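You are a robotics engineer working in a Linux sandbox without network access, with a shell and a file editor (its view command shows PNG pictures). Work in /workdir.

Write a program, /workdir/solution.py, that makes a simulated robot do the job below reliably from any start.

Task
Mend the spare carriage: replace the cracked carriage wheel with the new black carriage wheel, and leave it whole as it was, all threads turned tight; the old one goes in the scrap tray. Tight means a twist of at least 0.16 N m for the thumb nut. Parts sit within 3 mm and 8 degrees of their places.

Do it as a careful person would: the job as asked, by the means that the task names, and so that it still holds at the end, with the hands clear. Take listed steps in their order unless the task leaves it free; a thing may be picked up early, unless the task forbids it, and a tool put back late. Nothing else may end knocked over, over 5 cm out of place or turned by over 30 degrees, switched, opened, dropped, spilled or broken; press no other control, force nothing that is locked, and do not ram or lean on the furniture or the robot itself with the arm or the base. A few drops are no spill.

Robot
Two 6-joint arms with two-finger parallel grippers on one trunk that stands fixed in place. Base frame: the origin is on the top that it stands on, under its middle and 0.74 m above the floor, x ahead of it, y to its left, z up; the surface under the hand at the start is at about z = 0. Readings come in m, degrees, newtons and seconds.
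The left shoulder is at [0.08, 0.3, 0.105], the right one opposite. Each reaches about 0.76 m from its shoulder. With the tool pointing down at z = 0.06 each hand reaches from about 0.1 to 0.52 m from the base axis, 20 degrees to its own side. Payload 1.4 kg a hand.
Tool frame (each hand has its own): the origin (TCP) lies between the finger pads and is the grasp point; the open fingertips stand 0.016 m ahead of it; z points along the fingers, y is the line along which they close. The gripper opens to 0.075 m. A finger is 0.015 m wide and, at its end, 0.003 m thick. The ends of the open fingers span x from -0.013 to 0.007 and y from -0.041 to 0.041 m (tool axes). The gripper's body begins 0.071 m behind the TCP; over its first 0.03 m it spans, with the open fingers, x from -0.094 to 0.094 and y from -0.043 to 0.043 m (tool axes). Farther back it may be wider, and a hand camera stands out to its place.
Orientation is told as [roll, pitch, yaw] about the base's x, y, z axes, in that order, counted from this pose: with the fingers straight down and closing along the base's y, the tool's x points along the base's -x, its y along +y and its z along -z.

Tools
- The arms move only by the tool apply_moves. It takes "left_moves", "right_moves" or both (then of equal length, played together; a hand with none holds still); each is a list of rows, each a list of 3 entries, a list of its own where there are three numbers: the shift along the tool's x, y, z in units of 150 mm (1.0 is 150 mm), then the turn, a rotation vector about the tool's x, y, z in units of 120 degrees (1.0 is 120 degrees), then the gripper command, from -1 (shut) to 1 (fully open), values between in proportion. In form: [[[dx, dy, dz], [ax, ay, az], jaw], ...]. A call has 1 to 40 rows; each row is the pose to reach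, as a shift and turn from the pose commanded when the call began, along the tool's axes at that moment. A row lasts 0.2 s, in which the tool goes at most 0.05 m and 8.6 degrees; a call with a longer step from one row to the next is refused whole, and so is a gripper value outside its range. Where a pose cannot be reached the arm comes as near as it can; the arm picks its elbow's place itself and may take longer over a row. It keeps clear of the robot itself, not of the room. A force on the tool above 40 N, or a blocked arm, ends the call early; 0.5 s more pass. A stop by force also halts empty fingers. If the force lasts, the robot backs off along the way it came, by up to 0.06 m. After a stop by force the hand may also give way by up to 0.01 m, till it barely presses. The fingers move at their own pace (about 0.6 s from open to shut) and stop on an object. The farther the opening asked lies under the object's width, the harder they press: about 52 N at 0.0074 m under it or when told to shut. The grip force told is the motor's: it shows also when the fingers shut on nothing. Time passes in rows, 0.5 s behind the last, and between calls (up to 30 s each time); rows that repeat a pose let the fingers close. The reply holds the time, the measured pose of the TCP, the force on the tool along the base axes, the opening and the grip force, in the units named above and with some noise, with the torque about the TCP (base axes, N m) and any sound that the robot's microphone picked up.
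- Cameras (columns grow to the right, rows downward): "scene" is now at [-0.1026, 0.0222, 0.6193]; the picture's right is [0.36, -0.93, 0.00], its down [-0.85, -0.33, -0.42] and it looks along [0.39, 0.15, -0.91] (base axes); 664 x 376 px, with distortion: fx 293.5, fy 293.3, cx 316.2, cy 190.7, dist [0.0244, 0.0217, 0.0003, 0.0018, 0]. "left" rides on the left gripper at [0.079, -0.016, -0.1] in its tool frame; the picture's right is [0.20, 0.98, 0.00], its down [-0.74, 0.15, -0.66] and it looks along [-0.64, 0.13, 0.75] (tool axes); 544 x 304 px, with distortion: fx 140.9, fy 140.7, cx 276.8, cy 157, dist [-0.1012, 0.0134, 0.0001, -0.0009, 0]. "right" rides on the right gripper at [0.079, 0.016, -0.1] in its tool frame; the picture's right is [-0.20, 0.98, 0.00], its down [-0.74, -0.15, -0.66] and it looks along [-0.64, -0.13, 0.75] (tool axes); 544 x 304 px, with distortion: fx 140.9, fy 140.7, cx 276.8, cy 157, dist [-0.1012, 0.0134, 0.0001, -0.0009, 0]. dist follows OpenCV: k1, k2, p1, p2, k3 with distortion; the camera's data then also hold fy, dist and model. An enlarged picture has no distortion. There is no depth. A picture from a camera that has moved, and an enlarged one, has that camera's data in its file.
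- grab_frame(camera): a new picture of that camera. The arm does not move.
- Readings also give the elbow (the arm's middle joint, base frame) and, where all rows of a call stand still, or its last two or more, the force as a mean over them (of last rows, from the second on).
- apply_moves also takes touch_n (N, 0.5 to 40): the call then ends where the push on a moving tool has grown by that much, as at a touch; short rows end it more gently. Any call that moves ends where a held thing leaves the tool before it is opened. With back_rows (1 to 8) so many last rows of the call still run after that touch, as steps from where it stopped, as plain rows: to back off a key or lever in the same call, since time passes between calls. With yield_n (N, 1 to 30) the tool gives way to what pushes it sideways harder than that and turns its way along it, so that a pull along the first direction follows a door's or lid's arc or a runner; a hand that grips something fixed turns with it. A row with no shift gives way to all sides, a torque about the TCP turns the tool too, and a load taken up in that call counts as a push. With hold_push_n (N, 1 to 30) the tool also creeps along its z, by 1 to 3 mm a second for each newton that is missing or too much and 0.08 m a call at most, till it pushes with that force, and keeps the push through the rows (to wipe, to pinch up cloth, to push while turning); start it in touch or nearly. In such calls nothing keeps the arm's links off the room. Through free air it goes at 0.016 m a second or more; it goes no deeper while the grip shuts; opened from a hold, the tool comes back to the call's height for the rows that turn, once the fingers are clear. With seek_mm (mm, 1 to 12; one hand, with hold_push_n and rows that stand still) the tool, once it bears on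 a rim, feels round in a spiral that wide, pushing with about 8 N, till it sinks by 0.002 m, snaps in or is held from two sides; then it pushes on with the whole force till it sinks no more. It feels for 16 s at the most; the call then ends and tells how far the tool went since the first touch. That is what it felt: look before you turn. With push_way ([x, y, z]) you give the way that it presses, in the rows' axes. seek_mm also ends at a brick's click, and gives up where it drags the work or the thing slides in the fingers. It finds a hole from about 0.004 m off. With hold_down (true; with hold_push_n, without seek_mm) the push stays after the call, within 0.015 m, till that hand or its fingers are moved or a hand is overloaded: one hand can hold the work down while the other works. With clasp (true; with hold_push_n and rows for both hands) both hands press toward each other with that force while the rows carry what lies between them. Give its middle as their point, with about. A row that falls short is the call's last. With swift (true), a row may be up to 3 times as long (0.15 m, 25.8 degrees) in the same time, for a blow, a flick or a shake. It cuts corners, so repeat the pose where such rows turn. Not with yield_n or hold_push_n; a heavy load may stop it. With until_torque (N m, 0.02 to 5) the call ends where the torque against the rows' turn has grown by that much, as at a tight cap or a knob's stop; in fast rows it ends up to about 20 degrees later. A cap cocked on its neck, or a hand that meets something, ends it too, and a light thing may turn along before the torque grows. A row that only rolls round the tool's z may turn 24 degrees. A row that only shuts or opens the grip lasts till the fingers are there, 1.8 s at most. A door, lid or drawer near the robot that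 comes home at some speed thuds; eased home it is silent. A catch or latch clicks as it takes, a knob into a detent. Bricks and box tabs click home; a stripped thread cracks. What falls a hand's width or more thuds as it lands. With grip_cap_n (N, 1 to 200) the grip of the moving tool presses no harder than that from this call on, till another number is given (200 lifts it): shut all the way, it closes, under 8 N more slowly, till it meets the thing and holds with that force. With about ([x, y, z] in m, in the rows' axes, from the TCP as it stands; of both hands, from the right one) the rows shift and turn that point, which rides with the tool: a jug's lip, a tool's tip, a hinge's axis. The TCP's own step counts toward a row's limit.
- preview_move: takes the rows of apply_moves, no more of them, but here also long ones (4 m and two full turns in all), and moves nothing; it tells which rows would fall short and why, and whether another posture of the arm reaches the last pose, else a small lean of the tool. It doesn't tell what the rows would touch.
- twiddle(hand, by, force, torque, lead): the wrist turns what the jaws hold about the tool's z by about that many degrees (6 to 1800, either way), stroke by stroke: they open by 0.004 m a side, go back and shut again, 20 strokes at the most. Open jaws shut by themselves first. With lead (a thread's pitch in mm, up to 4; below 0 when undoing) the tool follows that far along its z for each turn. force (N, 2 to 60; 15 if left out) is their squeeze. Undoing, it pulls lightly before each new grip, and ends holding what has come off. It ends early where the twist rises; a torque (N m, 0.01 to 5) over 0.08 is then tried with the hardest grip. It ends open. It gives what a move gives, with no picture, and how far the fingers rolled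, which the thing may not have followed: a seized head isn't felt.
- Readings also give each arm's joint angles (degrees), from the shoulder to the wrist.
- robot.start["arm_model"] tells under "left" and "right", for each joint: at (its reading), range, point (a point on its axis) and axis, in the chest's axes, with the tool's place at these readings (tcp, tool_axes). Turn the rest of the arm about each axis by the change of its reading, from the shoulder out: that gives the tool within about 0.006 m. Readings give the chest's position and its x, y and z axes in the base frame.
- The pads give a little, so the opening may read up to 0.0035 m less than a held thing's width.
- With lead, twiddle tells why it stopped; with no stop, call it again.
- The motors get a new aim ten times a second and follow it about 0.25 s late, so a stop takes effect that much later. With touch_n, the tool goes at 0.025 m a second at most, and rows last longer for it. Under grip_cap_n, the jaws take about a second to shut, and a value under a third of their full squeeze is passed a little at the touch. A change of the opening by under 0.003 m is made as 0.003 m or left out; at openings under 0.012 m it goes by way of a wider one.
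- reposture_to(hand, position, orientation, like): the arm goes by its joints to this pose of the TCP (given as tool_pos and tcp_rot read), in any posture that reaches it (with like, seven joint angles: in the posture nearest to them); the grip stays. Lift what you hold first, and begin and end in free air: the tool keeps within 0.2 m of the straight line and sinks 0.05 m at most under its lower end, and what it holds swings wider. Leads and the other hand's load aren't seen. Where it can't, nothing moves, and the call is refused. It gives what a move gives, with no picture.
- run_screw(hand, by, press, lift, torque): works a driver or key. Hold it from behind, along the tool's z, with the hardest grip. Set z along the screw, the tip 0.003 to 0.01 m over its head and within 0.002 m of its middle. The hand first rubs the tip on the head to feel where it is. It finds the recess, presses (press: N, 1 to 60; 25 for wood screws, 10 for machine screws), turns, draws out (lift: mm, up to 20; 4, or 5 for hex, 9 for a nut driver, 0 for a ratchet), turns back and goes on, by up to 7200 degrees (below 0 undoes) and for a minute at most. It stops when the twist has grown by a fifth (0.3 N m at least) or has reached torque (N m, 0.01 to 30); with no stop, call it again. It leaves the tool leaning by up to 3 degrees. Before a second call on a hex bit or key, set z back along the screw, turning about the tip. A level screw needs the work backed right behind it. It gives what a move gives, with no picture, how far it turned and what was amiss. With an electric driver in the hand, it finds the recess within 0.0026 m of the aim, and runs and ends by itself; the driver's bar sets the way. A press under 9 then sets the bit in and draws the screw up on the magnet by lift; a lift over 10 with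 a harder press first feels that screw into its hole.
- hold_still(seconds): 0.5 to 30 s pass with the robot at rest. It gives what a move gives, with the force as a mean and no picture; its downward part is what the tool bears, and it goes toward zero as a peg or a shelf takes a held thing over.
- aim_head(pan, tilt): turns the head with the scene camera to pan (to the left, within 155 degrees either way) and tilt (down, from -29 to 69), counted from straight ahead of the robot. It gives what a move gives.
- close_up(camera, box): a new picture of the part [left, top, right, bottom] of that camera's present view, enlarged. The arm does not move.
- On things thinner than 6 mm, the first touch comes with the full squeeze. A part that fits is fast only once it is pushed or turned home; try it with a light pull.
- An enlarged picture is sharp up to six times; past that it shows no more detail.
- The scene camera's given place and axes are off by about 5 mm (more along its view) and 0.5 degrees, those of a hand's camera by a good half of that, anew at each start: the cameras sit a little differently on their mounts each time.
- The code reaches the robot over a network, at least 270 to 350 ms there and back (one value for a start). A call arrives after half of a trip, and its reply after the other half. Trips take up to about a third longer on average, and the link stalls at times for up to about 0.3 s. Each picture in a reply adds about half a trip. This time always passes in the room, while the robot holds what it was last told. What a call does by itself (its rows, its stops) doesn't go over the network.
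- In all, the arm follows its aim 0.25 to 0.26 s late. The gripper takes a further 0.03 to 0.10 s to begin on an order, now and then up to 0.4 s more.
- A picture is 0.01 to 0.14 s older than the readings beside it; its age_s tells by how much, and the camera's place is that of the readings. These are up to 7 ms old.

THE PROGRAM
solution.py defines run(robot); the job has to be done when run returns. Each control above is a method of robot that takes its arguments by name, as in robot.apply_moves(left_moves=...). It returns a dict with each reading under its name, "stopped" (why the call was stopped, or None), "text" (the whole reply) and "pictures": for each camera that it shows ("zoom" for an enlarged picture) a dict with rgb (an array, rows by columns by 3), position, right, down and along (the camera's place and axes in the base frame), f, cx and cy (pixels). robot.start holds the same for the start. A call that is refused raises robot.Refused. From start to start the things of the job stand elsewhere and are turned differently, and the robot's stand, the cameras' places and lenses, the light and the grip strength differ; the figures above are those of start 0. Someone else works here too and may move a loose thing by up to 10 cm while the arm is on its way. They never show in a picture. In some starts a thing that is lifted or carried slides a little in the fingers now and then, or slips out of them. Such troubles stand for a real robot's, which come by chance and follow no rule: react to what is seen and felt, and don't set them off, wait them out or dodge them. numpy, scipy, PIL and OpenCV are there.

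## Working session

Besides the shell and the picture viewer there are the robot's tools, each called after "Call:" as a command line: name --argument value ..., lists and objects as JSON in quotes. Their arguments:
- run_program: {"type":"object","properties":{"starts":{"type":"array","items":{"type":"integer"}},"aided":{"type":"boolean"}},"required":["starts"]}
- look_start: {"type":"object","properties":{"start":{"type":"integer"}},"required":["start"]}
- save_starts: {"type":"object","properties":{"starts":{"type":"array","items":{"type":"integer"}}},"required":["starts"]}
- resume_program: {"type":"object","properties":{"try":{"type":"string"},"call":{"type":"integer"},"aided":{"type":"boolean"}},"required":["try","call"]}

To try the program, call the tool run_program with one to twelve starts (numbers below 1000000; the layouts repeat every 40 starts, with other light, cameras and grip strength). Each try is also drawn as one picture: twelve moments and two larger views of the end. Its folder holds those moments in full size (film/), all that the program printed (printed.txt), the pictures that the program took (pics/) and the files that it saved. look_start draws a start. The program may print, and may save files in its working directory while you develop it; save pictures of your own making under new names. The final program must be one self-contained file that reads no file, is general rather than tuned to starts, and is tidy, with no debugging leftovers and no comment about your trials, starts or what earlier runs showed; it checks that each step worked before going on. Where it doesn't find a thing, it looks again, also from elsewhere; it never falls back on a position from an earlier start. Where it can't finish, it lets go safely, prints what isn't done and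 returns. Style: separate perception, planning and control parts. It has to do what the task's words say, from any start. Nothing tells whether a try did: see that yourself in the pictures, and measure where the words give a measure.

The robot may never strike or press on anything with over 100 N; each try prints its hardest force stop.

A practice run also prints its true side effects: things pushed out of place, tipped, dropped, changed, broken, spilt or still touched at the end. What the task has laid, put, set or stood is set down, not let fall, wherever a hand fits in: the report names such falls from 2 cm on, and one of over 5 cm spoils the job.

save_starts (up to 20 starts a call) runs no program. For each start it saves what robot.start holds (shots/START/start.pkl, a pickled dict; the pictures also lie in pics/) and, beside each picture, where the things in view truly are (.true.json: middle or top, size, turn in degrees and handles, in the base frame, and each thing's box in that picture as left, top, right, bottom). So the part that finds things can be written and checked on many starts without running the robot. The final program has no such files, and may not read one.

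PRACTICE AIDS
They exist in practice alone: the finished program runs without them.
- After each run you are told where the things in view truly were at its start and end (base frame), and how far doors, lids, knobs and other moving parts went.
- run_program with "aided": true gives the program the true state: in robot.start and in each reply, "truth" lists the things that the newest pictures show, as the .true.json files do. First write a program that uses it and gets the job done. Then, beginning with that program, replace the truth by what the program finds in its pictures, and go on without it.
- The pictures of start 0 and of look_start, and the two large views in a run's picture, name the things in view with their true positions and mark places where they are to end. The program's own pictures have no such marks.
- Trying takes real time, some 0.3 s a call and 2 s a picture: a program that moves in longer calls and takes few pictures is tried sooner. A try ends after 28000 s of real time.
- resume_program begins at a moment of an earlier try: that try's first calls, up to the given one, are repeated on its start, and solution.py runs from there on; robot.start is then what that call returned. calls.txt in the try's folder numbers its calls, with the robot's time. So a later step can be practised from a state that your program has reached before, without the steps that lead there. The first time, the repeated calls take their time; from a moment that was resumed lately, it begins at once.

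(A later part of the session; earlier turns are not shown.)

View /tmp/m.png

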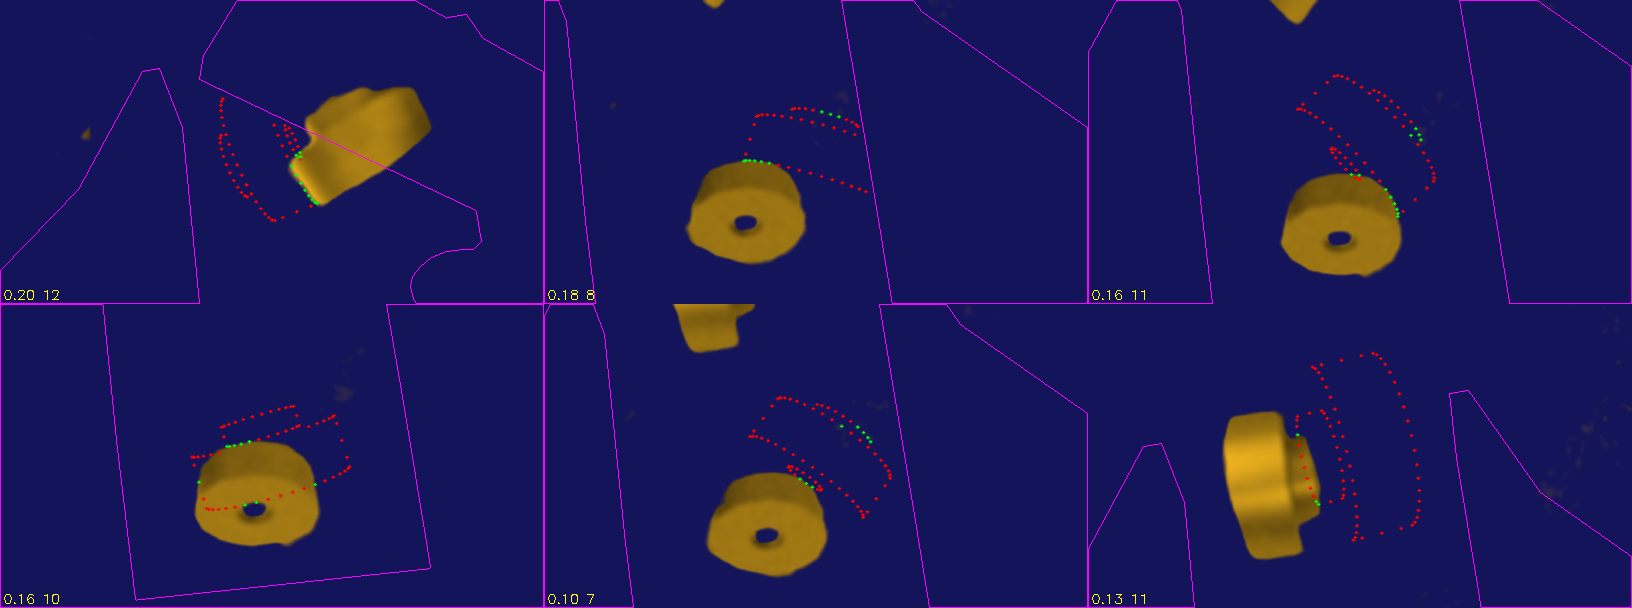

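```bash
cd /workdir && wc -l src/*.py dev/*.py && cat src/a_geometry.py src/b_models.py
```

```text
   123 src/a_geometry.py
   282 src/b_models.py
   206 src/c_fit.py
   203 src/d_scene.py
   118 src/dd_eye.py
    88 src/e_kin.py
   211 src/f_plan.py
   244 src/g_arm.py
   315 src/h_worker.py
   192 src/i_job.py
    26 dev/base.py
    60 dev/calib.py
    35 dev/calib2.py
    38 dev/common.py
    10 dev/dbg.py
    36 dev/kin.py
    20 dev/lagfit.py
    24 dev/lib.py
    13 dev/mont.py
    26 dev/ortho.py
    15 dev/plot.py
     9 dev/slides.py
  1982 dev/solution_016.py
     5 dev/sub.py
    24 dev/t1.py
     7 dev/t10.py
    31 dev/t2.py
    11 dev/t20.py
    27 dev/t21.py
    14 dev/t22.py
    19 dev/t23.py
    12 dev/t24.py
    12 dev/t25.py
    26 dev/t3.py
    22 dev/t4.py
    12 dev/t5.py
    33 dev/t6.py
    14 dev/t7.py
    16 dev/t8.py
    30 dev/t9.py
    95 dev/trace.py
    28 dev/x1.py
    44 dev/x2.py
    16 dev/x3.py
    51 dev/x4.py
    25 dev/x5.py
  4850 total
"""Mend the spare carriage: swap its cracked wheel for the new one.

The arms are soft and their readings are millimetres and degrees off, so every
approach is measured with the hand camera against a model of the parts.

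Sections: geometry, models of the things, perception, planning, control, the job.
Lengths are in metres, angles in degrees, poses are 4 x 4 matrices.
"""
import functools
import itertools

import cv2
import numpy as np
from scipy import linalg, ndimage, spatial
from scipy.spatial.transform import Rotation


# ======================================================================
# Geometry
# ======================================================================

MM = 0.001
UP = np.array([0.0, 0.0, 1.0])
FINGERS_DOWN = np.diag([-1.0, 1.0, -1.0])


def frame(rot=None, pos=None):
    out = np.eye(4)
    if rot is not None:
        out[:3, :3] = rot
    if pos is not None:
        out[:3, 3] = pos
    return out


def shift(x=0.0, y=0.0, z=0.0):
    return frame(pos=(x, y, z))


def spin(axis, degrees):
    """Pure rotation about the axis 'x', 'y' or 'z'."""
    c, s = np.cos(np.radians(degrees)), np.sin(np.radians(degrees))
    i, j = {"x": (1, 2), "y": (2, 0), "z": (0, 1)}[axis]
    out = np.eye(4)
    out[i, i], out[i, j], out[j, i], out[j, j] = c, -s, s, c
    return out


def inverse(pose):
    return frame(pose[:3, :3].T, -pose[:3, :3].T @ pose[:3, 3])


def moved(pose, points):
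    """Points carried by a pose, or by each of a stack of poses."""
    if pose.ndim == 2:
        return np.asarray(points) @ pose[:3, :3].T + pose[:3, 3]
    return np.asarray(points) @ np.swapaxes(pose[..., :3, :3], -1, -2) + pose[..., None, :3, 3]


def rotations(vectors):
    """Rotation matrices of rotation vectors (radians)."""
    return Rotation.from_rotvec(np.reshape(vectors, (-1, 3))).as_matrix().reshape(np.shape(vectors) + (3,))


def pose_error(target, pose):
    """Shift and rotation vector, along the base's axes, from a pose to a target."""
    turn = target[..., :3, :3] @ np.swapaxes(pose[..., :3, :3], -1, -2)
    vectors = Rotation.from_matrix(turn.reshape(-1, 3, 3)).as_rotvec().reshape(turn.shape[:-1])
    return np.concatenate([target[..., :3, 3] - pose[..., :3, 3], vectors], -1)


def corrected(pose, error):
    """A pose after a shift and a turn along the base's axes."""
    out = np.array(pose)
    out[..., :3, :3] = rotations(error[..., 3:]) @ pose[..., :3, :3]
    out[..., :3, 3] += error[..., :3]
    return out


def from_twist(twist):
    """Pose from a shift and a rotation vector (radians)."""
    return frame(rotations(twist[3:]), twist[:3])


def to_twist(pose):
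    return np.r_[pose[:3, 3], Rotation.from_matrix(pose[:3, :3]).as_rotvec()]


def between(a, b, share):
    """The pose that share of the way from a to b."""
    return a @ from_twist(to_twist(inverse(a) @ b) * share)


def gap(a, b):
    """Distance and angle between two poses."""
    twist = to_twist(inverse(a) @ b)
    return np.linalg.norm(twist[:3]), np.degrees(np.linalg.norm(twist[3:]))


def wrapped(degrees, period=360.0):
    return (degrees + period / 2) % period - period / 2


def bearing(vector):
    return np.degrees(np.arctan2(vector[..., 1], vector[..., 0]))


def heading(pose):
    return bearing(pose[:3, 0])


def tilt(pose):
    return np.degrees(np.arccos(np.clip(pose[2, 2], -1.0, 1.0)))


def upright(pos, yaw=0.0):
    return frame(pos=pos) @ spin("z", yaw)


def unit(vectors):
    vectors = np.asarray(vectors, float)
    return vectors / np.maximum(np.linalg.norm(vectors, axis=-1, keepdims=True), 1e-12)


# ======================================================================
# Models of the things
# ======================================================================
# A model is a list of pieces, from the lowest up. A piece hides what lies
# under it and shows edges. Each edge says how its inside differs from its
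# outside: weights on log red, green and blue, and the step that counts fully.

CONTRASTS = {
    "steel": ((0.0, 0.0, 1.0), 0.45),
    "dark": ((-0.3, -0.4, -0.3), 0.45),
    "light": ((0.3, 0.4, 0.3), 0.35),
    "brass": ((0.6, 0.4, -1.0), 0.5),
    "blue": ((-1.0, 0.0, 1.0), 0.5),
    "red": ((1.0, -1.0, 0.0), 0.4),
    "not red": ((-1.0, 1.0, 0.0), 0.4),
    "grey": ((-1.0, 0.0, 1.0), 0.25),
    "any": ((0.0, 0.0, 0.0), 0.3),
}
CONTRAST_NAMES = list(CONTRASTS)
CONTRAST_WEIGHTS = np.array([np.array(w) / step for w, step in CONTRASTS.values()], np.float32)
ANY = CONTRAST_NAMES.index("any")

# The carriage's frame: x runs from the single post to the pair, z = 0 is the table.
POSTS = np.array([[-40.0, 0.0], [36.0, 52.0], [36.0, -52.0]]) * MM
POST_TOP, POST_SHOULDER, PITCH = 65 * MM, 60.5 * MM, 1.25 * MM
NEST_HALF = np.array([81.0, 94.0]) * MM
WHEEL_SEAT, SPACER_SEAT, TOP_PLATE_SEAT, NUT_SEAT = 20 * MM, 32 * MM, 44 * MM, 53 * MM
NUT_HEIGHT, WHEEL_HEIGHT, SPACER_HEIGHT = 14 * MM, 12 * MM, 12 * MM
TOP_PLATE_THICKNESS, BLOCK_TOP, BLOCK_MIDDLE = 8 * MM, 28 * MM, 32 * MM
TRAY_HALF, TRAY_RIM, TRAY_FLOOR = np.array([65.0, 55.0]) * MM, 30 * MM, 4 * MM
FINGERTIP, BACK_OF_HAND, LINK_RADIUS, ELBOW_RADIUS = 16 * MM, (-0.044, 0.0, -0.11), 0.05, 0.08


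def edge_rows(points, tangents, contrast):
    """Edge samples as rows: point, tangent (inside on its left), contrast."""
    return np.c_[points, unit(tangents), np.full(len(points), CONTRAST_NAMES.index(contrast))]


def circle_points(radius, z, angles, centre=(0.0, 0.0)):
    return np.c_[centre[0] + radius * np.cos(angles), centre[1] + radius * np.sin(angles),
                 np.full(len(angles), z)]


def circle(radius, z, contrast, centre=(0.0, 0.0), count=24, start=0.0, sweep=2 * np.pi):
    angles = start + (np.arange(count) + 0.5) / max(count, 1) * sweep
    tangents = np.sign(sweep) * np.c_[-np.sin(angles), np.cos(angles), np.zeros(count)]
    return edge_rows(circle_points(radius, z, angles, centre), tangents, contrast)


def line(a, b, contrast, spacing=4 * MM):
    a, b = np.array(a, float), np.array(b, float)
    count = max(1, int(round(np.linalg.norm(b - a) / spacing)))
    shares = (np.arange(count)[:, None] + 0.5) / count
    return edge_rows(a + shares * (b - a), np.tile(b - a, (count, 1)), contrast)


def rectangle(x0, x1, y0, y1):
    return np.array([[x0, y0], [x1, y0], [x1, y1], [x0, y1]])


class Piece:
    """A convex piece with edges that look the same from everywhere."""

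    def __init__(self, hull=(), edges=()):
        self.hull = np.array(hull, float).reshape(-1, 3)
        self.fixed = np.vstack([np.zeros((0, 7)), *edges])

    def edges(self, eye):
        return self.fixed


class Drum(Piece):
    """A cylinder along z, with edges on its top and under it; its outline depends on where it is seen from.

    Seen at a slope below 'glare', an end mirrors its surroundings and only its near rim shows.
    """

    def __init__(self, radius, z0, z1, contrast=None, edges=(), count=40, under=(), glare=0.0):
        angles = np.linspace(0, 2 * np.pi, 20, endpoint=False)
        super().__init__(np.vstack([circle_points(radius, z, angles) for z in (z0, z1)]), edges)
        self.radius, self.z0, self.z1, self.contrast = radius, z0, z1, contrast
        self.count, self.under, self.glare = count, under, glare

    def edges(self, eye):
        aside = np.hypot(eye[0], eye[1])
        rows = [self.fixed if eye[2] > self.z1 + 0.15 * aside else self.fixed[:0]]
        rows += self.under if eye[2] < self.z0 - 0.15 * aside else []
        if self.contrast is not None:
            toward, half = np.arctan2(eye[1], eye[0]), np.arccos(min(1.0, self.radius / max(aside, 1e-9)))
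            for z, start, way in ((self.z1, toward + half, 1), (self.z0, toward - half, -1)):
                beyond = way * (eye[2] - z)
                sweep = way * (2 * (np.pi - half) if beyond > self.glare * aside else -2 * half)
                rows.append(circle(self.radius, z, "any" if 0 < beyond < self.glare * aside else self.contrast,
                                   count=round(self.count * abs(sweep) / (2 * np.pi)), start=start, sweep=sweep))
            if half > 0.1:
                low, high = (circle_points(self.radius, z, np.array([toward - half, toward + half]))
                             for z in (self.z0, self.z1))
                rows += [line(high[0], low[0], self.contrast, 3 * MM), line(low[1], high[1], self.contrast, 3 * MM)]
        return np.vstack(rows)


class Slab(Piece):
    """An upright prism; shows the top edge of a side that faces away, else the bottom edge."""

    def __init__(self, corners, z0, z1, contrast=None, sides=None, edges=(), spacing=4 * MM):
        super().__init__([[*c, z] for c in corners for z in (z0, z1)], edges)
        if sides is None:
            sides = [(a + (b - a) * 0.06, b - (b - a) * 0.06) for a, b in zip(corners, np.roll(corners, -1, 0))]
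        self.sides = [(np.array(a), np.array(b), *(line([*a, z], [*b, z], contrast, spacing) for z in (z0, z1)))
                      for a, b in (sides if contrast else [])]

    def edges(self, eye):
        rows = [self.fixed]
        for a, b, bottom, top in self.sides:
            faces_eye = (b - a)[1] * (eye[0] - a[0]) - (b - a)[0] * (eye[1] - a[1]) > 0
            rows.append(bottom if faces_eye else top)
        return np.vstack(rows)


def placed(model, pose):
    """A model is a list of (piece, pose); this gives it at another pose."""
    return [(piece, pose @ at) for piece, at in model]


def model_of(*pieces):
    return [(piece, np.eye(4)) for piece in pieces]


def masked(model):
    """The same shape, only to hide things."""
    return [(Piece(piece.hull), at) for piece, at in model]


def height_round(model, post):
    """How high a model reaches round a post; 0 if it does not reach there."""
    hulls = [moved(at, piece.hull) for piece, at in model]
    return max([0.0] + [hull[:, 2].max() for hull in hulls if ((hull.min(0)[:2] < post) & (post < hull.max(0)[:2])).all()])


def make_base():
    top = 8.4 * MM
    holes = [circle(2.45 * MM, top, "dark", (x * MM, y * MM), 10) for x in (-5.1, -25.1, -45.1) for y in (-50, 50)]
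    return model_of(Slab(rectangle(-61.7, 61.7, -74.7, 74.7) * MM, top, top, "steel", edges=holes))


def make_wheel(tyre):
    rings = [circle(9.45 * MM, WHEEL_HEIGHT, "red", count=28), circle(6.5 * MM, WHEEL_HEIGHT, "not red", count=20)]
    return model_of(Drum(18.5 * MM, 3 * MM, 9 * MM, tyre), Drum(13 * MM, 11 * MM, WHEEL_HEIGHT, edges=rings))


def make_nut():
    bottom, top = ([circle(4.2 * MM, z, "any", count=16)] for z in (0.0, NUT_HEIGHT))
    return model_of(Drum(7.5 * MM, 0.0, 3.8 * MM, "any", count=24, under=bottom),
                    Drum(14.65 * MM, 3.8 * MM, NUT_HEIGHT, "brass", top, glare=0.45))


def make_top_plate():
    def sides(*rows):
        return [(np.array(row[:2]) * MM, np.array(row[2:]) * MM) for row in rows]

    def holes(posts):
        return [circle(4.6 * MM, TOP_PLATE_THICKNESS, "any", post, 12) for post in posts]

    stem = Slab(rectangle(-55, 21, -15, 15) * MM, 0.0, TOP_PLATE_THICKNESS, "blue", edges=holes(POSTS[:1]),
                sides=sides((-51, -15, 17, -15), (17, 15, -51, 15), (-55, 11, -55, -11)), spacing=3 * MM)
    bar = Slab(rectangle(21, 51, -67, 67) * MM, 0.0, TOP_PLATE_THICKNESS, "blue", edges=holes(POSTS[1:]),
               sides=sides((21, -21, 21, -63), (25, -67, 47, -67), (51, -63, 51, 63), (47, 67, 25, 67),
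                           (21, 63, 21, 21)), spacing=3 * MM)
    block = Slab(rectangle(17, 47, -10, 10) * MM, TOP_PLATE_THICKNESS, BLOCK_TOP)
    return model_of(stem, bar, block)


def make_tray():
    (x, y), corner = TRAY_HALF, 10 * MM
    sides = [((corner - x, -y), (x - corner, -y)), ((x, corner - y), (x, y - corner)),
             ((x - corner, y), (corner - x, y)), ((-x, y - corner), (-x, corner - y))]
    return model_of(Slab(rectangle(-x, x, -y, y), 1 * MM, TRAY_RIM, "red", sides=sides))


def make_post(length):
    return model_of(Drum(4 * MM, 0.0, length))


def make_hand(opening):
    """The hand as its camera sees it, in the tool's frame."""
    tip = [(6.5, 0, 16), (-6, 0, 16), (6.5, 3, 16), (-6, 3, 16), (9, 0, -11), (-27, 0, -11), (6, 8.5, -11), (-27, 8.5, -11)]
    root = [(9, 0, -11), (-27, 0, -11), (6, 8.5, -11), (-27, 8.5, -11),
            (12, 0, -60), (-70, 0, -60), (8, 33, -60), (-70, 33, -60)]
    pieces = [Piece((np.array(points) * MM + (0, opening / 2, 0)) * (1, side, 1))
              for side in (1, -1) for points in (tip, root)]
    body = Piece([(x, y, z) for x in (-0.095, 0.012) for y in (-0.05, 0.05) for z in (-0.062, -0.12)])
    return model_of(*pieces, body)


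def make_fingertips(opening):
    """The outlines of the two fingertips, in the tool's frame."""
    def tip(side):
        def at(x, y, z):
            return x * MM, side * (opening / 2 + y * MM), z * MM
        runs = [(at(4.4, 7.6, -8), at(5.8, 2.9, 13)), (at(5.5, 2.2, 15.6), at(5.5, 0.2, 15.6)),
                (at(3.5, 0, 15.6), at(-4.5, 0, 15.6)), (at(-7, 0, 13.6), at(-15, 0, 6))]
        return Piece(edges=[line(*(run if side < 0 else run[::-1]), "any", 1 * MM) for run in runs])
    return model_of(tip(1), tip(-1))


def make_box(x0, x1, y, z0, z1):
    return Slab(rectangle(x0, x1, -y, y), z0, z1)


HAND_BODY = [make_box(-0.094, 0.012, 0.05, -0.13, -0.071), make_box(0.012, 0.094, 0.03, -0.115, -0.071),
             make_box(-0.07, 0.012, 0.06, -0.071, -0.03), make_box(-0.04, 0.01, 0.048, -0.03, FINGERTIP)]
TRUNK = [(Drum(0.055, 0.0, 0.05), np.eye(4)), (Drum(0.03, 0.05, 0.45), spin("y", -11))] + [
    (make_box(-0.045, 0.045, 0.105, 0.0, 0.015), shift(0.06, y)) for y in (-0.3, 0.3)]
NEST = model_of(make_box(-NEST_HALF[0], NEST_HALF[0], NEST_HALF[1], 0.0, 8 * MM))
TRAY_WALLS = [(make_box(half - 7 * MM, half, other, 0.0, TRAY_RIM), spin("z", turn))
              for (half, other), turns in ((TRAY_HALF, (0, 180)), (TRAY_HALF[::-1], (90, 270))) for turn in turns]
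BASE = make_base()
NEW_WHEEL = make_wheel("dark")
CRACKED_WHEEL = make_wheel("any")
TOP_PLATE = make_top_plate()
NUT = make_nut()
SPACER = model_of(Drum(8 * MM, 0.0, SPACER_HEIGHT, "any", [circle(4.5 * MM, SPACER_HEIGHT, "any", count=24)], 64))


class Kind:
    """A sort of thing: its model, the headings to try, and its look from afar.

    The look is the colour that sets it off from the table (weights, and from where to where
    that counts) and the size and height of that patch. A part that gets handled also has the
    point between the pads, how high over its foot the fingertips stay, its width there, and
    the tilts in which it may come to lie.
    """

    def __init__(self, name, model, look, turns=(0.0,), point=None, tip=None, width=None, tilts=(0,)):
        self.name, self.model, self.look, self.turns, self.tilts = name, model, look, turns, tilts
        self.point, self.tip, self.width = point, tip, width
        self.hull = np.vstack([moved(at, piece.hull) for piece, at in model])
        self.radius, self.height = np.linalg.norm(self.hull[:, :2], axis=1).max(), self.hull[:, 2].max()
        edges = np.vstack([moved(at, piece.edges(UP)[:, :3]) for piece, at in model])
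        self.footprint = edges[::max(1, len(edges) // 24)] * (1, 1, 0) + 5 * MM * UP
        self.round = len(turns) == 1
        self.opening = None if width is None else width + 17 * MM

    def ways_to_lie(self):
        """Poses in which it may lie on a level."""
        return [spin("z", yaw) @ self.tipped(angle) for angle in self.tilts
                for yaw in (range(0, 360, 30) if angle % 180 else self.turns)]

    def tipped(self, angle):
        """Its pose when tipped about y, with its middle over the origin and its lowest point level with that."""
        pose = spin("y", angle) @ shift(z=-self.height / 2)
        return shift(z=-moved(pose, self.hull)[:, 2].min() if angle else self.height / 2) @ pose


def make_carriage(parts):
    """The carriage with these (model, pose) on it."""
    layers = [(masked(SPACER), shift(*post, WHEEL_SEAT - SPACER_HEIGHT)) for post in POSTS] + list(parts)
    for post in POSTS:
        top = max(height_round(placed(model, at), post) for model, at in layers)
        if top < POST_TOP:
            layers.append((make_post(POST_TOP - top), shift(*post, top)))
    return BASE + [entry for model, at in sorted(layers, key=lambda layer: layer[1][2, 3]) for entry in placed(model, at)]


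BLUE, RED, BRASS = ((-1, 0, 1), (0.6, 0.9)), ((1, -1, 0), (0.2, 0.4)), ((0.2, 0.8, -1), (0.12, 0.35))
BLACK, GREY = ((-0.6, -0.7, 0.3), (0.1, 0.45)), ((-1, 0, 1), (0.1, 0.35))
ALL_ROUND = tuple(range(0, 360, 10))
WHOLE_CARRIAGE = make_carriage([(TOP_PLATE, shift(z=TOP_PLATE_SEAT))] + [
    (model, shift(*post, z)) for post in POSTS
    for model, z in ((masked(NEW_WHEEL), WHEEL_SEAT), (masked(SPACER), SPACER_SEAT), (NUT, NUT_SEAT))])

CARRIAGE_KIND = Kind("carriage", WHOLE_CARRIAGE, (*BLUE, 0.05, 0.05), ALL_ROUND)
TRAY_KIND = Kind("scrap tray", make_tray(), (*RED, 0.06, 0.015), ALL_ROUND[:18])
TOP_PLATE_KIND = Kind("top plate", TOP_PLATE, (*BLUE, 0.05, 0.008), ALL_ROUND, (BLOCK_MIDDLE, 0, 18 * MM), 11 * MM, 20 * MM)
NUT_KIND = Kind("thumb nut", NUT, (*BRASS, 0.016, 0.01), point=(0, 0, 9 * MM), tip=4 * MM, width=30 * MM,
                tilts=(0, 45, 90, 135, 180))
SPACER_KIND = Kind("spacer", SPACER, (*GREY, 0.011, 0.007), point=(0, 0, 7 * MM), tip=2.5 * MM, width=16 * MM,
                   tilts=(0, 90))
NEW_WHEEL_KIND, CRACKED_WHEEL_KIND = (
    Kind(name, model, (*colour, 0.02, 0.007), point=(0, 0, 6 * MM), tip=1.5 * MM, width=37 * MM, tilts=(0, 40, 80))
    for name, model, colour in (("new wheel", NEW_WHEEL, BLACK), ("cracked wheel", CRACKED_WHEEL, GREY)))
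```

```bash
cd /workdir && cat src/c_fit.py
```

```text
# ======================================================================
# Perception: fitting models to pictures
# ======================================================================

class Picture:
    """A picture with its camera. 'pose' is the camera's place as the robot reads it."""

    def __init__(self, shot):
        self.rgb = cv2.GaussianBlur(np.asarray(shot["rgb"], np.float32), (0, 0), 0.7)
        self.height, self.width = self.rgb.shape[:2]
        self.focal, self.centre = float(shot["f"]), np.array([shot["cx"], shot["cy"]], float)
        axes = np.array([shot["right"], shot["down"], shot["along"]], float).T
        self.pose = frame(Rotation.from_matrix(axes).as_matrix(), shot["position"])
        self.distortion = np.array(shot.get("dist", np.zeros(5)), float)
        self.floor = 0.06 * float(np.percentile(self.rgb, 80)) + 2.0

    def logs(self, rgb):
        return np.log(rgb + self.floor)

    def keep_brass(self):
        """Blank all that is not brass, and subdue the shading of what is."""
        brass = np.clip((self.logs(self.rgb) @ np.float32(BRASS[0]) - 0.45) / 0.2, 0.0, 1.0)[..., None]
        shade = (self.rgb[..., 1:2] / 100.0 + 0.05) ** 0.5
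        self.rgb = cv2.GaussianBlur(brass * shade * np.float32((160, 120, 20)) + (1 - brass) * np.float32((20, 20, 90)), (0, 0), 0.7)

    def soft_logs(self):
        return cv2.GaussianBlur(self.logs(self.rgb), (0, 0), 1.6)

    def project(self, points):
        """Pixels of points given in the camera's frame."""
        flat = points[..., :2] / np.maximum(points[..., 2:], 0.01)
        if self.distortion.any():
            squared = np.minimum((flat ** 2).sum(-1, keepdims=True), 6.0)
            flat = flat * (1 + self.distortion[0] * squared + self.distortion[1] * squared ** 2)
        return flat * self.focal + self.centre

    def rays(self, pixels):
        """Directions of pixels in the camera's frame."""
        matrix = np.array([[self.focal, 0, self.centre[0]], [0, self.focal, self.centre[1]], [0, 0, 1]])
        flat = cv2.undistortPoints(np.array(pixels, float).reshape(-1, 1, 2), matrix, self.distortion)[:, 0]
        return np.c_[flat, np.ones(len(flat))]

    def inside(self, pixels, margin=0):
        return ((pixels >= margin) & (pixels <= (self.width - 1 - margin, self.height - 1 - margin))).all(-1)

    def colours(self, pixels):
        pixels = np.asarray(pixels, np.float32)
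        return cv2.remap(self.rgb, pixels[..., 0], pixels[..., 1], cv2.INTER_LINEAR, borderMode=cv2.BORDER_REPLICATE)

    def paint(self, canvas, model, values):
        """Fill the outlines of a model that is given in the camera's frame."""
        for (piece, at), value in zip(model, values):
            if len(piece.hull):
                points = moved(at, piece.hull)
                if points[:, 2].max() > 0.02:
                    pixels = np.clip(self.project(points), -8000, 8000).round().astype(np.int32)
                    cv2.fillConvexPoly(canvas, cv2.convexHull(pixels), value)
        return canvas

    def outline(self, model):
        return self.paint(np.zeros((self.height, self.width), np.uint8), model, itertools.repeat(1))


def spread(metres, degrees):
    """How far off a guessed pose may be, along and about its own three axes."""
    return np.r_[np.broadcast_to(metres, 3), np.radians(np.broadcast_to(degrees, 3))]


class Fit:
    """Fits a model's edges to a picture. Poses lead from the model to the camera.

    'cover' is a model, in the camera's frame, of what stands in front.
    """

    def __init__(self, picture, model, guess, doubt, cover=()):
        self.picture, self.model, self.guess, self.doubt = picture, model, guess, doubt
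        self.covered = picture.outline(cover)
        self.pose, self.share, self.count, self.covariance = guess, 0.0, 0, np.diag(doubt ** 2)

    def samples(self, pose, with_hidden=False):
        """The model's edge samples that show at this pose."""
        eye = inverse(pose)[:3, 3]
        from_above = moved(inverse(self.model[0][1]), eye)[2] > 0
        model, rows, layers = self.model if from_above else self.model[::-1], [], []
        for layer, (piece, at) in enumerate(model, 1):
            edges = piece.edges(moved(inverse(at), eye))
            rows.append(np.c_[moved(at, edges[:, :3]), edges[:, 3:6] @ at[:3, :3].T, edges[:, 6]])
            layers.append(np.full(len(edges), layer))
        rows, layers = np.vstack(rows), np.concatenate(layers)
        picture = self.picture
        canvas = picture.paint(np.zeros_like(self.covered), placed(model, pose), itertools.count(1))
        if not with_hidden:
            canvas[self.covered > 0] = 255
        canvas = cv2.dilate(canvas, np.ones((7, 7), np.uint8))
        points = moved(pose, rows[:, :3])
        pixels = picture.project(points)
        within = picture.inside(pixels, 3)
        u, v = np.clip(pixels, 0, (picture.width - 1, picture.height - 1)).astype(int).T
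        return rows[(points[:, 2] > 0.03) & np.where(within, canvas[v, u] <= layers, with_hidden)]

    def in_picture(self, rows, pose):
        """Pixels and outward normals of edge samples."""
        pixels = self.picture.project(moved(pose, rows[:, :3]))
        along = unit(self.picture.project(moved(pose, rows[:, :3] + 1e-4 * rows[:, 3:6])) - pixels)
        return pixels, np.c_[-along[:, 1], along[:, 0]]

    @staticmethod
    def agreement(kinds, step):
        """How well a step in log colour suits each kind of edge (1: fully)."""
        signed = np.einsum("n...c,nc->n...", step, CONTRAST_WEIGHTS[kinds])
        unsigned = np.abs(step).max(-1) / CONTRASTS["any"][1]
        return np.where((kinds == ANY).reshape((-1,) + (1,) * (signed.ndim - 1)), unsigned, signed)

    def scores(self, rows, pixels, normals):
        """How well edge samples suit the picture when they lie at each of several sets of pixels."""
        picture, sides, shown = self.picture, [], True
        for offset in (-3.0 * normals, 3.0 * normals):
            spots = (pixels + offset[:, None]).round().astype(int)
            u, v = np.clip(spots[..., 0], 0, picture.width - 1), np.clip(spots[..., 1], 0, picture.height - 1)
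            shown = shown & (u == spots[..., 0]) & (v == spots[..., 1]) & (self.covered[v, u] == 0)
            sides.append(picture.soft_logs[v, u])
        merit = np.clip(self.agreement(rows[:, 6].astype(int), sides[0] - sides[1]), -0.5, 1.0)
        return np.where(shown, merit, 0.15).mean(0)

    def search(self, reach, turns, scales, keep=3):
        """The best poses among those that show the model up to 'reach' pixels elsewhere."""
        steps = np.arange(-reach, reach + 1, 2 if reach < 50 else 3).astype(int)
        shifts = np.stack(np.meshgrid(steps, steps), -1).reshape(-1, 2)
        found = []
        for turn, scale in itertools.product(turns, scales):
            pose = frame(self.guess[:3, :3], self.guess[:3, 3] * scale) @ spin("z", turn)
            rows = self.samples(pose, with_hidden=True)
            rows = rows[::max(1, len(rows) // 130)]
            if len(rows) < 8:
                continue
            pixels, normals = self.in_picture(rows, pose)
            score, middle = self.scores(rows, pixels[:, None] + shifts, normals), pixels.mean(0)
            for _ in range(keep):
                best = int(np.argmax(score))
                before, after = unit(self.picture.rays([middle, middle + shifts[best]]))
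                found.append((score[best], from_twist(np.r_[0, 0, 0, np.cross(before, after)]) @ pose))
                score[np.abs(shifts - shifts[best]).max(1) < 9] = -9.0
        return [pose for _, pose in sorted(found, key=lambda item: -item[0])[:keep]]

    def slide(self, reach):
        """Shift the guess along its own x and y, by up to 'reach', to where it suits best; gives the score there."""
        steps = np.arange(-reach, reach, 3.5 * np.linalg.norm(self.guess[:3, 3]) / self.picture.focal)
        shifts = np.stack(np.meshgrid(steps, steps, 0.0), -1).reshape(-1, 3)
        rows = self.samples(self.guess, with_hidden=True)
        rows = rows[::max(1, len(rows) // 30)]
        points = moved(self.guess, rows[:, :3])[:, None] + shifts @ self.guess[:3, :3].T
        score = self.scores(rows, self.picture.project(points), self.in_picture(rows, self.guess)[1])
        self.guess = self.guess @ shift(*shifts[np.argmax(score)])
        return score.max()

    def nearest_edges(self, rows, pixels, normals, reach):
        """For each sample, how far along its normal the most likely edge lies, and its merit."""
        offsets = np.arange(-reach - 3.0, reach + 3.01, 0.5)
        profile = self.picture.colours(pixels[:, None] + offsets[None, :, None] * normals[:, None])
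        logs = self.picture.logs(profile)
        slope = np.linalg.norm(profile[:, 2:] - profile[:, :-2], axis=-1)[:, 3:-3]
        merit = self.agreement(rows[:, 6].astype(int), logs[:, :-8] - logs[:, 8:])[:, 1:-1]
        before, here, after = slope[:, :-2], slope[:, 1:-1], slope[:, 2:]
        offsets = offsets[5:-5]
        merit = np.where((here >= before) & (here > after), np.clip(merit, 0, 1.5), 0.0)
        best = np.argmax(merit * np.exp(-0.5 * (offsets / reach) ** 2), 1)
        pick = np.arange(len(rows)), best
        bend = np.minimum(before[pick] - 2 * here[pick] + after[pick], -1e-6)
        fine = np.clip(0.25 * (before[pick] - after[pick]) / bend, -0.25, 0.25)
        return offsets[best] + fine, np.minimum(merit[pick], 1.0)

    def refine(self, pose, reaches=(9, 6, 4, 3, 2)):
        """Draw the model onto the picture's edges; gives (share of edges met, their number, pose, covariance)."""
        prior, grain = np.diag(self.doubt ** -2.0), max(1.0, 0.25 * MM * self.picture.focal / max(pose[2, 3], 0.05))
        for reach in np.maximum(reaches, round(2 * grain)):
            rows = self.samples(pose)
            if len(rows) < 10:
                return 0.0, 0, pose, np.diag(self.doubt ** 2)
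            pixels, normals = self.in_picture(rows, pose)
            offsets, merit = self.nearest_edges(rows, pixels, normals, reach)
            targets = pixels + offsets[:, None] * normals
            for _ in range(4):
                points = moved(pose, rows[:, :3])
                miss = ((targets - self.picture.project(points)) * normals).sum(1)
                across = -(normals * points[:, :2]).sum(1) / points[:, 2]
                pull = (np.c_[normals, across] * (self.picture.focal / points[:, 2:])) @ pose[:3, :3]
                slopes = np.c_[pull, np.cross(rows[:, :3], pull)]
                weights = np.where(merit > 0.25, merit, 0.0) / (1 + (miss / (0.35 * reach)) ** 2) ** 2 / 1.5
                normal_matrix = slopes.T @ (weights[:, None] * slopes) + prior
                off_guess = to_twist(inverse(self.guess) @ pose)
                pose = pose @ from_twist(np.linalg.solve(normal_matrix, slopes.T @ (weights * miss) - prior @ off_guess))
        met = (merit > 0.3) & (np.abs(miss) < 1.3 * grain)
        return float(met.mean()), int(met.sum()), pose, np.linalg.inv(normal_matrix)

    def quality(self):
        """The share of edges met, held down where much of the model is hidden."""
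        return min(self.share, self.count / (0.7 * max(len(self.samples(self.pose, with_hidden=True)), 1)))

    def solve(self, reach=0, turns=(0.0,), scales=(1.0,)):
        starts = [self.guess] + (self.search(reach, turns, scales) if reach else [])
        self.share, self.count, self.pose, self.covariance = max(
            (self.refine(start) for start in starts), key=lambda result: result[0] * result[1])
        return self
```

```bash
cd /workdir && cat src/dd_eye.py
```

```text
# ======================================================================
# Perception: the hand camera
# ======================================================================

class Eye:
    """Measures things with an arm's hand camera, and from them where the tool truly is."""

    GOOD = 0.6
    LEVELS = np.array([4.0, 20.0, 34.0, 51.0, 63.0]) * MM

    def __init__(self, bench, arm):
        self.bench, self.arm, self.knows_carriage = bench, arm, False

    def view(self, model, reach, brass=False):
        """A close-up of a model and what lies within 'reach' of it, and that reach in pixels."""
        arm = self.arm
        hull = np.vstack([moved(at, piece.hull) for piece, at in placed(model, inverse(arm.camera))])
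        angle = reach / np.linalg.norm(hull.mean(0))
        picture = arm.close_up(hull, max(10.0, angle * arm.wide.focal))
        if brass:
            picture.keep_brass()
        return picture, min(round(angle * picture.focal), 90)

    def cover(self, in_front):
        """The hand and other things that hide the view, in the camera's frame."""
        arm = self.arm
        return placed(make_hand(arm.opening), inverse(arm.mount)) + placed(in_front, inverse(arm.camera))

    def fit(self, model, pose, doubt, reach, turns=(0.0,), in_front=(), brass=False):
        """Fit a model that is expected within 'reach' of a pose."""
        picture, pixels = self.view(placed(model, pose), reach, brass)
        return Fit(picture, model, inverse(self.arm.camera) @ pose, doubt, self.cover(in_front)).solve(pixels, turns)

    def fit_carriage(self, load=(), unsure=None):
        """The fit of the carriage; 'load' is a model of what the hand holds."""
        searches = [(0.0, (0.0,)), (10 * MM, (0.0,)), (35 * MM, (-8.0, -4.0, 0.0, 4.0, 8.0))]
        for reach, turns in searches if self.knows_carriage else searches[2:]:
            fit = self.fit(self.bench.carriage_model(unsure), self.bench.carriage, spread(0.02, 6.0), reach, turns, load)
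            if fit.share > (self.GOOD if reach else 0.8) and fit.count > 40:
                return fit
        raise Trouble("the hand camera does not show the carriage")

    def carriage(self, load=(), unsure=None):
        """Measure the carriage, which can shift a little in its nest."""
        fit = self.fit_carriage(load, unsure)
        self.arm.learn_pose(fit, self.bench.carriage, spread((0.5 * MM, 0.5 * MM, 0.0), (0.0, 0.0, 0.7)))
        pose, self.knows_carriage = self.arm.camera @ fit.pose, True
        self.bench.carriage = upright(moved(pose, TOP_PLATE_SEAT * UP) * (1, 1, 0), heading(pose))

    def height_over_carriage(self, part):
        """How high the tool is over the carriage's plate while it pulls on a part."""
        return inverse(self.arm.mount @ self.fit_carriage(unsure=part).pose)[2, 3]

    def posts_over(self, kind, pose):
        """The ends of the posts that stand out of a part."""
        model = placed(kind.model, inverse(self.bench.carriage) @ pose)
        tops = [(post, height_round(model, post)) for post in POSTS]
        return [entry for post, top in tops if 0.0 < top < POST_TOP
                for entry in placed(make_post(POST_TOP - top), self.bench.carriage @ shift(*post, top))]

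    def part(self, kind, pose, doubt, reach=5 * MM):
        """The pose of a part that is expected near a pose, or None."""
        fit = self.fit(kind.model, pose, doubt, reach, in_front=self.posts_over(kind, pose))
        return self.arm.camera @ fit.pose if fit.share > self.GOOD and fit.count > 12 else None

    def lift_of(self, part):
        """How far a part stands over its seat; None if it is not seen on its post."""
        seat = self.bench.pose_of(part)
        pose = self.part(part.kind, seat, spread((0.4 * MM, 0.4 * MM, 4 * MM), (2.0, 2.0, 0.01 if part.kind.round else 1.0)))
        if pose is None or np.linalg.norm((pose - seat)[:2, 3]) > 2.5 * MM or tilt(pose) > 10.0:
            return None
        return pose[2, 3] - part.seat[2, 3]

    def hold_on(self, kind, hold):
        """A held part's pose in the tool's frame; it can slide along the pads and pivot between them."""
        for doubt, reach in ((spread((3 * MM, 0.7 * MM, 3 * MM), (1.0, 3.0, 0.01 if kind.round else 1.5)), 4 * MM),
                             (spread((6 * MM, 1 * MM, 6 * MM), (2.0, 12.0, 0.01 if kind.round else 3.0)), 10 * MM)):
            pose = self.part(kind, self.arm.tool @ hold, doubt, reach)
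            if pose is not None:
                return inverse(self.arm.tool) @ pose
        return hold

    def locate(self, part, load=(), near=False):
        """Measure a part that stands on the table or in the tray; False if it is not seen there."""
        kind, arm = part.kind, self.arm
        doubt = spread((0.015, 0.015, 0.004), (1.5, 1.5, 0.01 if kind.round else 6.0))
        turns = (0.0,) if kind.round or near else (-6.0, 0.0, 6.0)
        fit = self.fit(kind.model, part.pose, doubt, 8 * MM if near else 30 * MM, turns, load)
        if fit.share <= self.GOOD or fit.count <= 15:
            return near and self.locate(part, load)
        arm.learn_pose(fit, part.pose, spread((0.03, 0.03, 4 * MM if kind is TRAY_KIND else 0.5 * MM), (0.2, 0.2, 90.0)))
        pose, eye = arm.camera @ fit.pose, arm.camera[:3, 3]
        part.pose = upright(on_level(eye, pose[:3, 3] - eye, part.pose[2, 3]), heading(pose))
        return True

    def follow(self, part):
        """Measure a part that lies astray; False if it is not seen there."""
        pose = self.part(part.kind, part.pose, spread(6 * MM, (6.0, 6.0, 0.01 if part.kind.round else 4.0)), 10 * MM)
        part.pose = part.pose if pose is None else pose
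        return pose is not None

    def seek(self, kind, spot, reach=0.06):
        """The pose of a part that lies anyhow, on anything, within 'reach' of a spot; or None."""
        camera, things, brass, tries = self.arm.camera, self.bench.things(), kind is NUT_KIND, []
        levels = self.LEVELS if self.bench.over_nest([spot], reach) else self.LEVELS[:1]
        picture, _ = self.view([entry for z in levels for entry in placed(kind.model, shift(*spot[:2], z))], 0.8 * reach, brass)
        doubt = spread((0.01, 0.01, 4 * MM), (10.0, 10.0, 20.0))
        for z, way in itertools.product(levels, kind.ways_to_lie()):
            higher = [(piece, at) for piece, at in things if moved(at, piece.hull)[:, 2].max() > z + 10 * MM]
            fit = Fit(picture, placed(kind.model, way), inverse(camera) @ shift(*spot[:2], z), doubt, self.cover(higher))
            tries.append((fit.slide(reach), fit, higher))
        tries = sorted(tries, key=lambda item: -item[0])[:24]
        tries = sorted(tries, key=lambda item: -item[1].solve().quality())[:5]
        best = max((self.fit(fit.model, camera @ fit.pose, doubt, 0.0, in_front=higher, brass=brass) for _, fit, higher in tries),
                   key=Fit.quality)
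        return camera @ best.pose @ best.model[0][1] if best.quality() > self.GOOD else None
```

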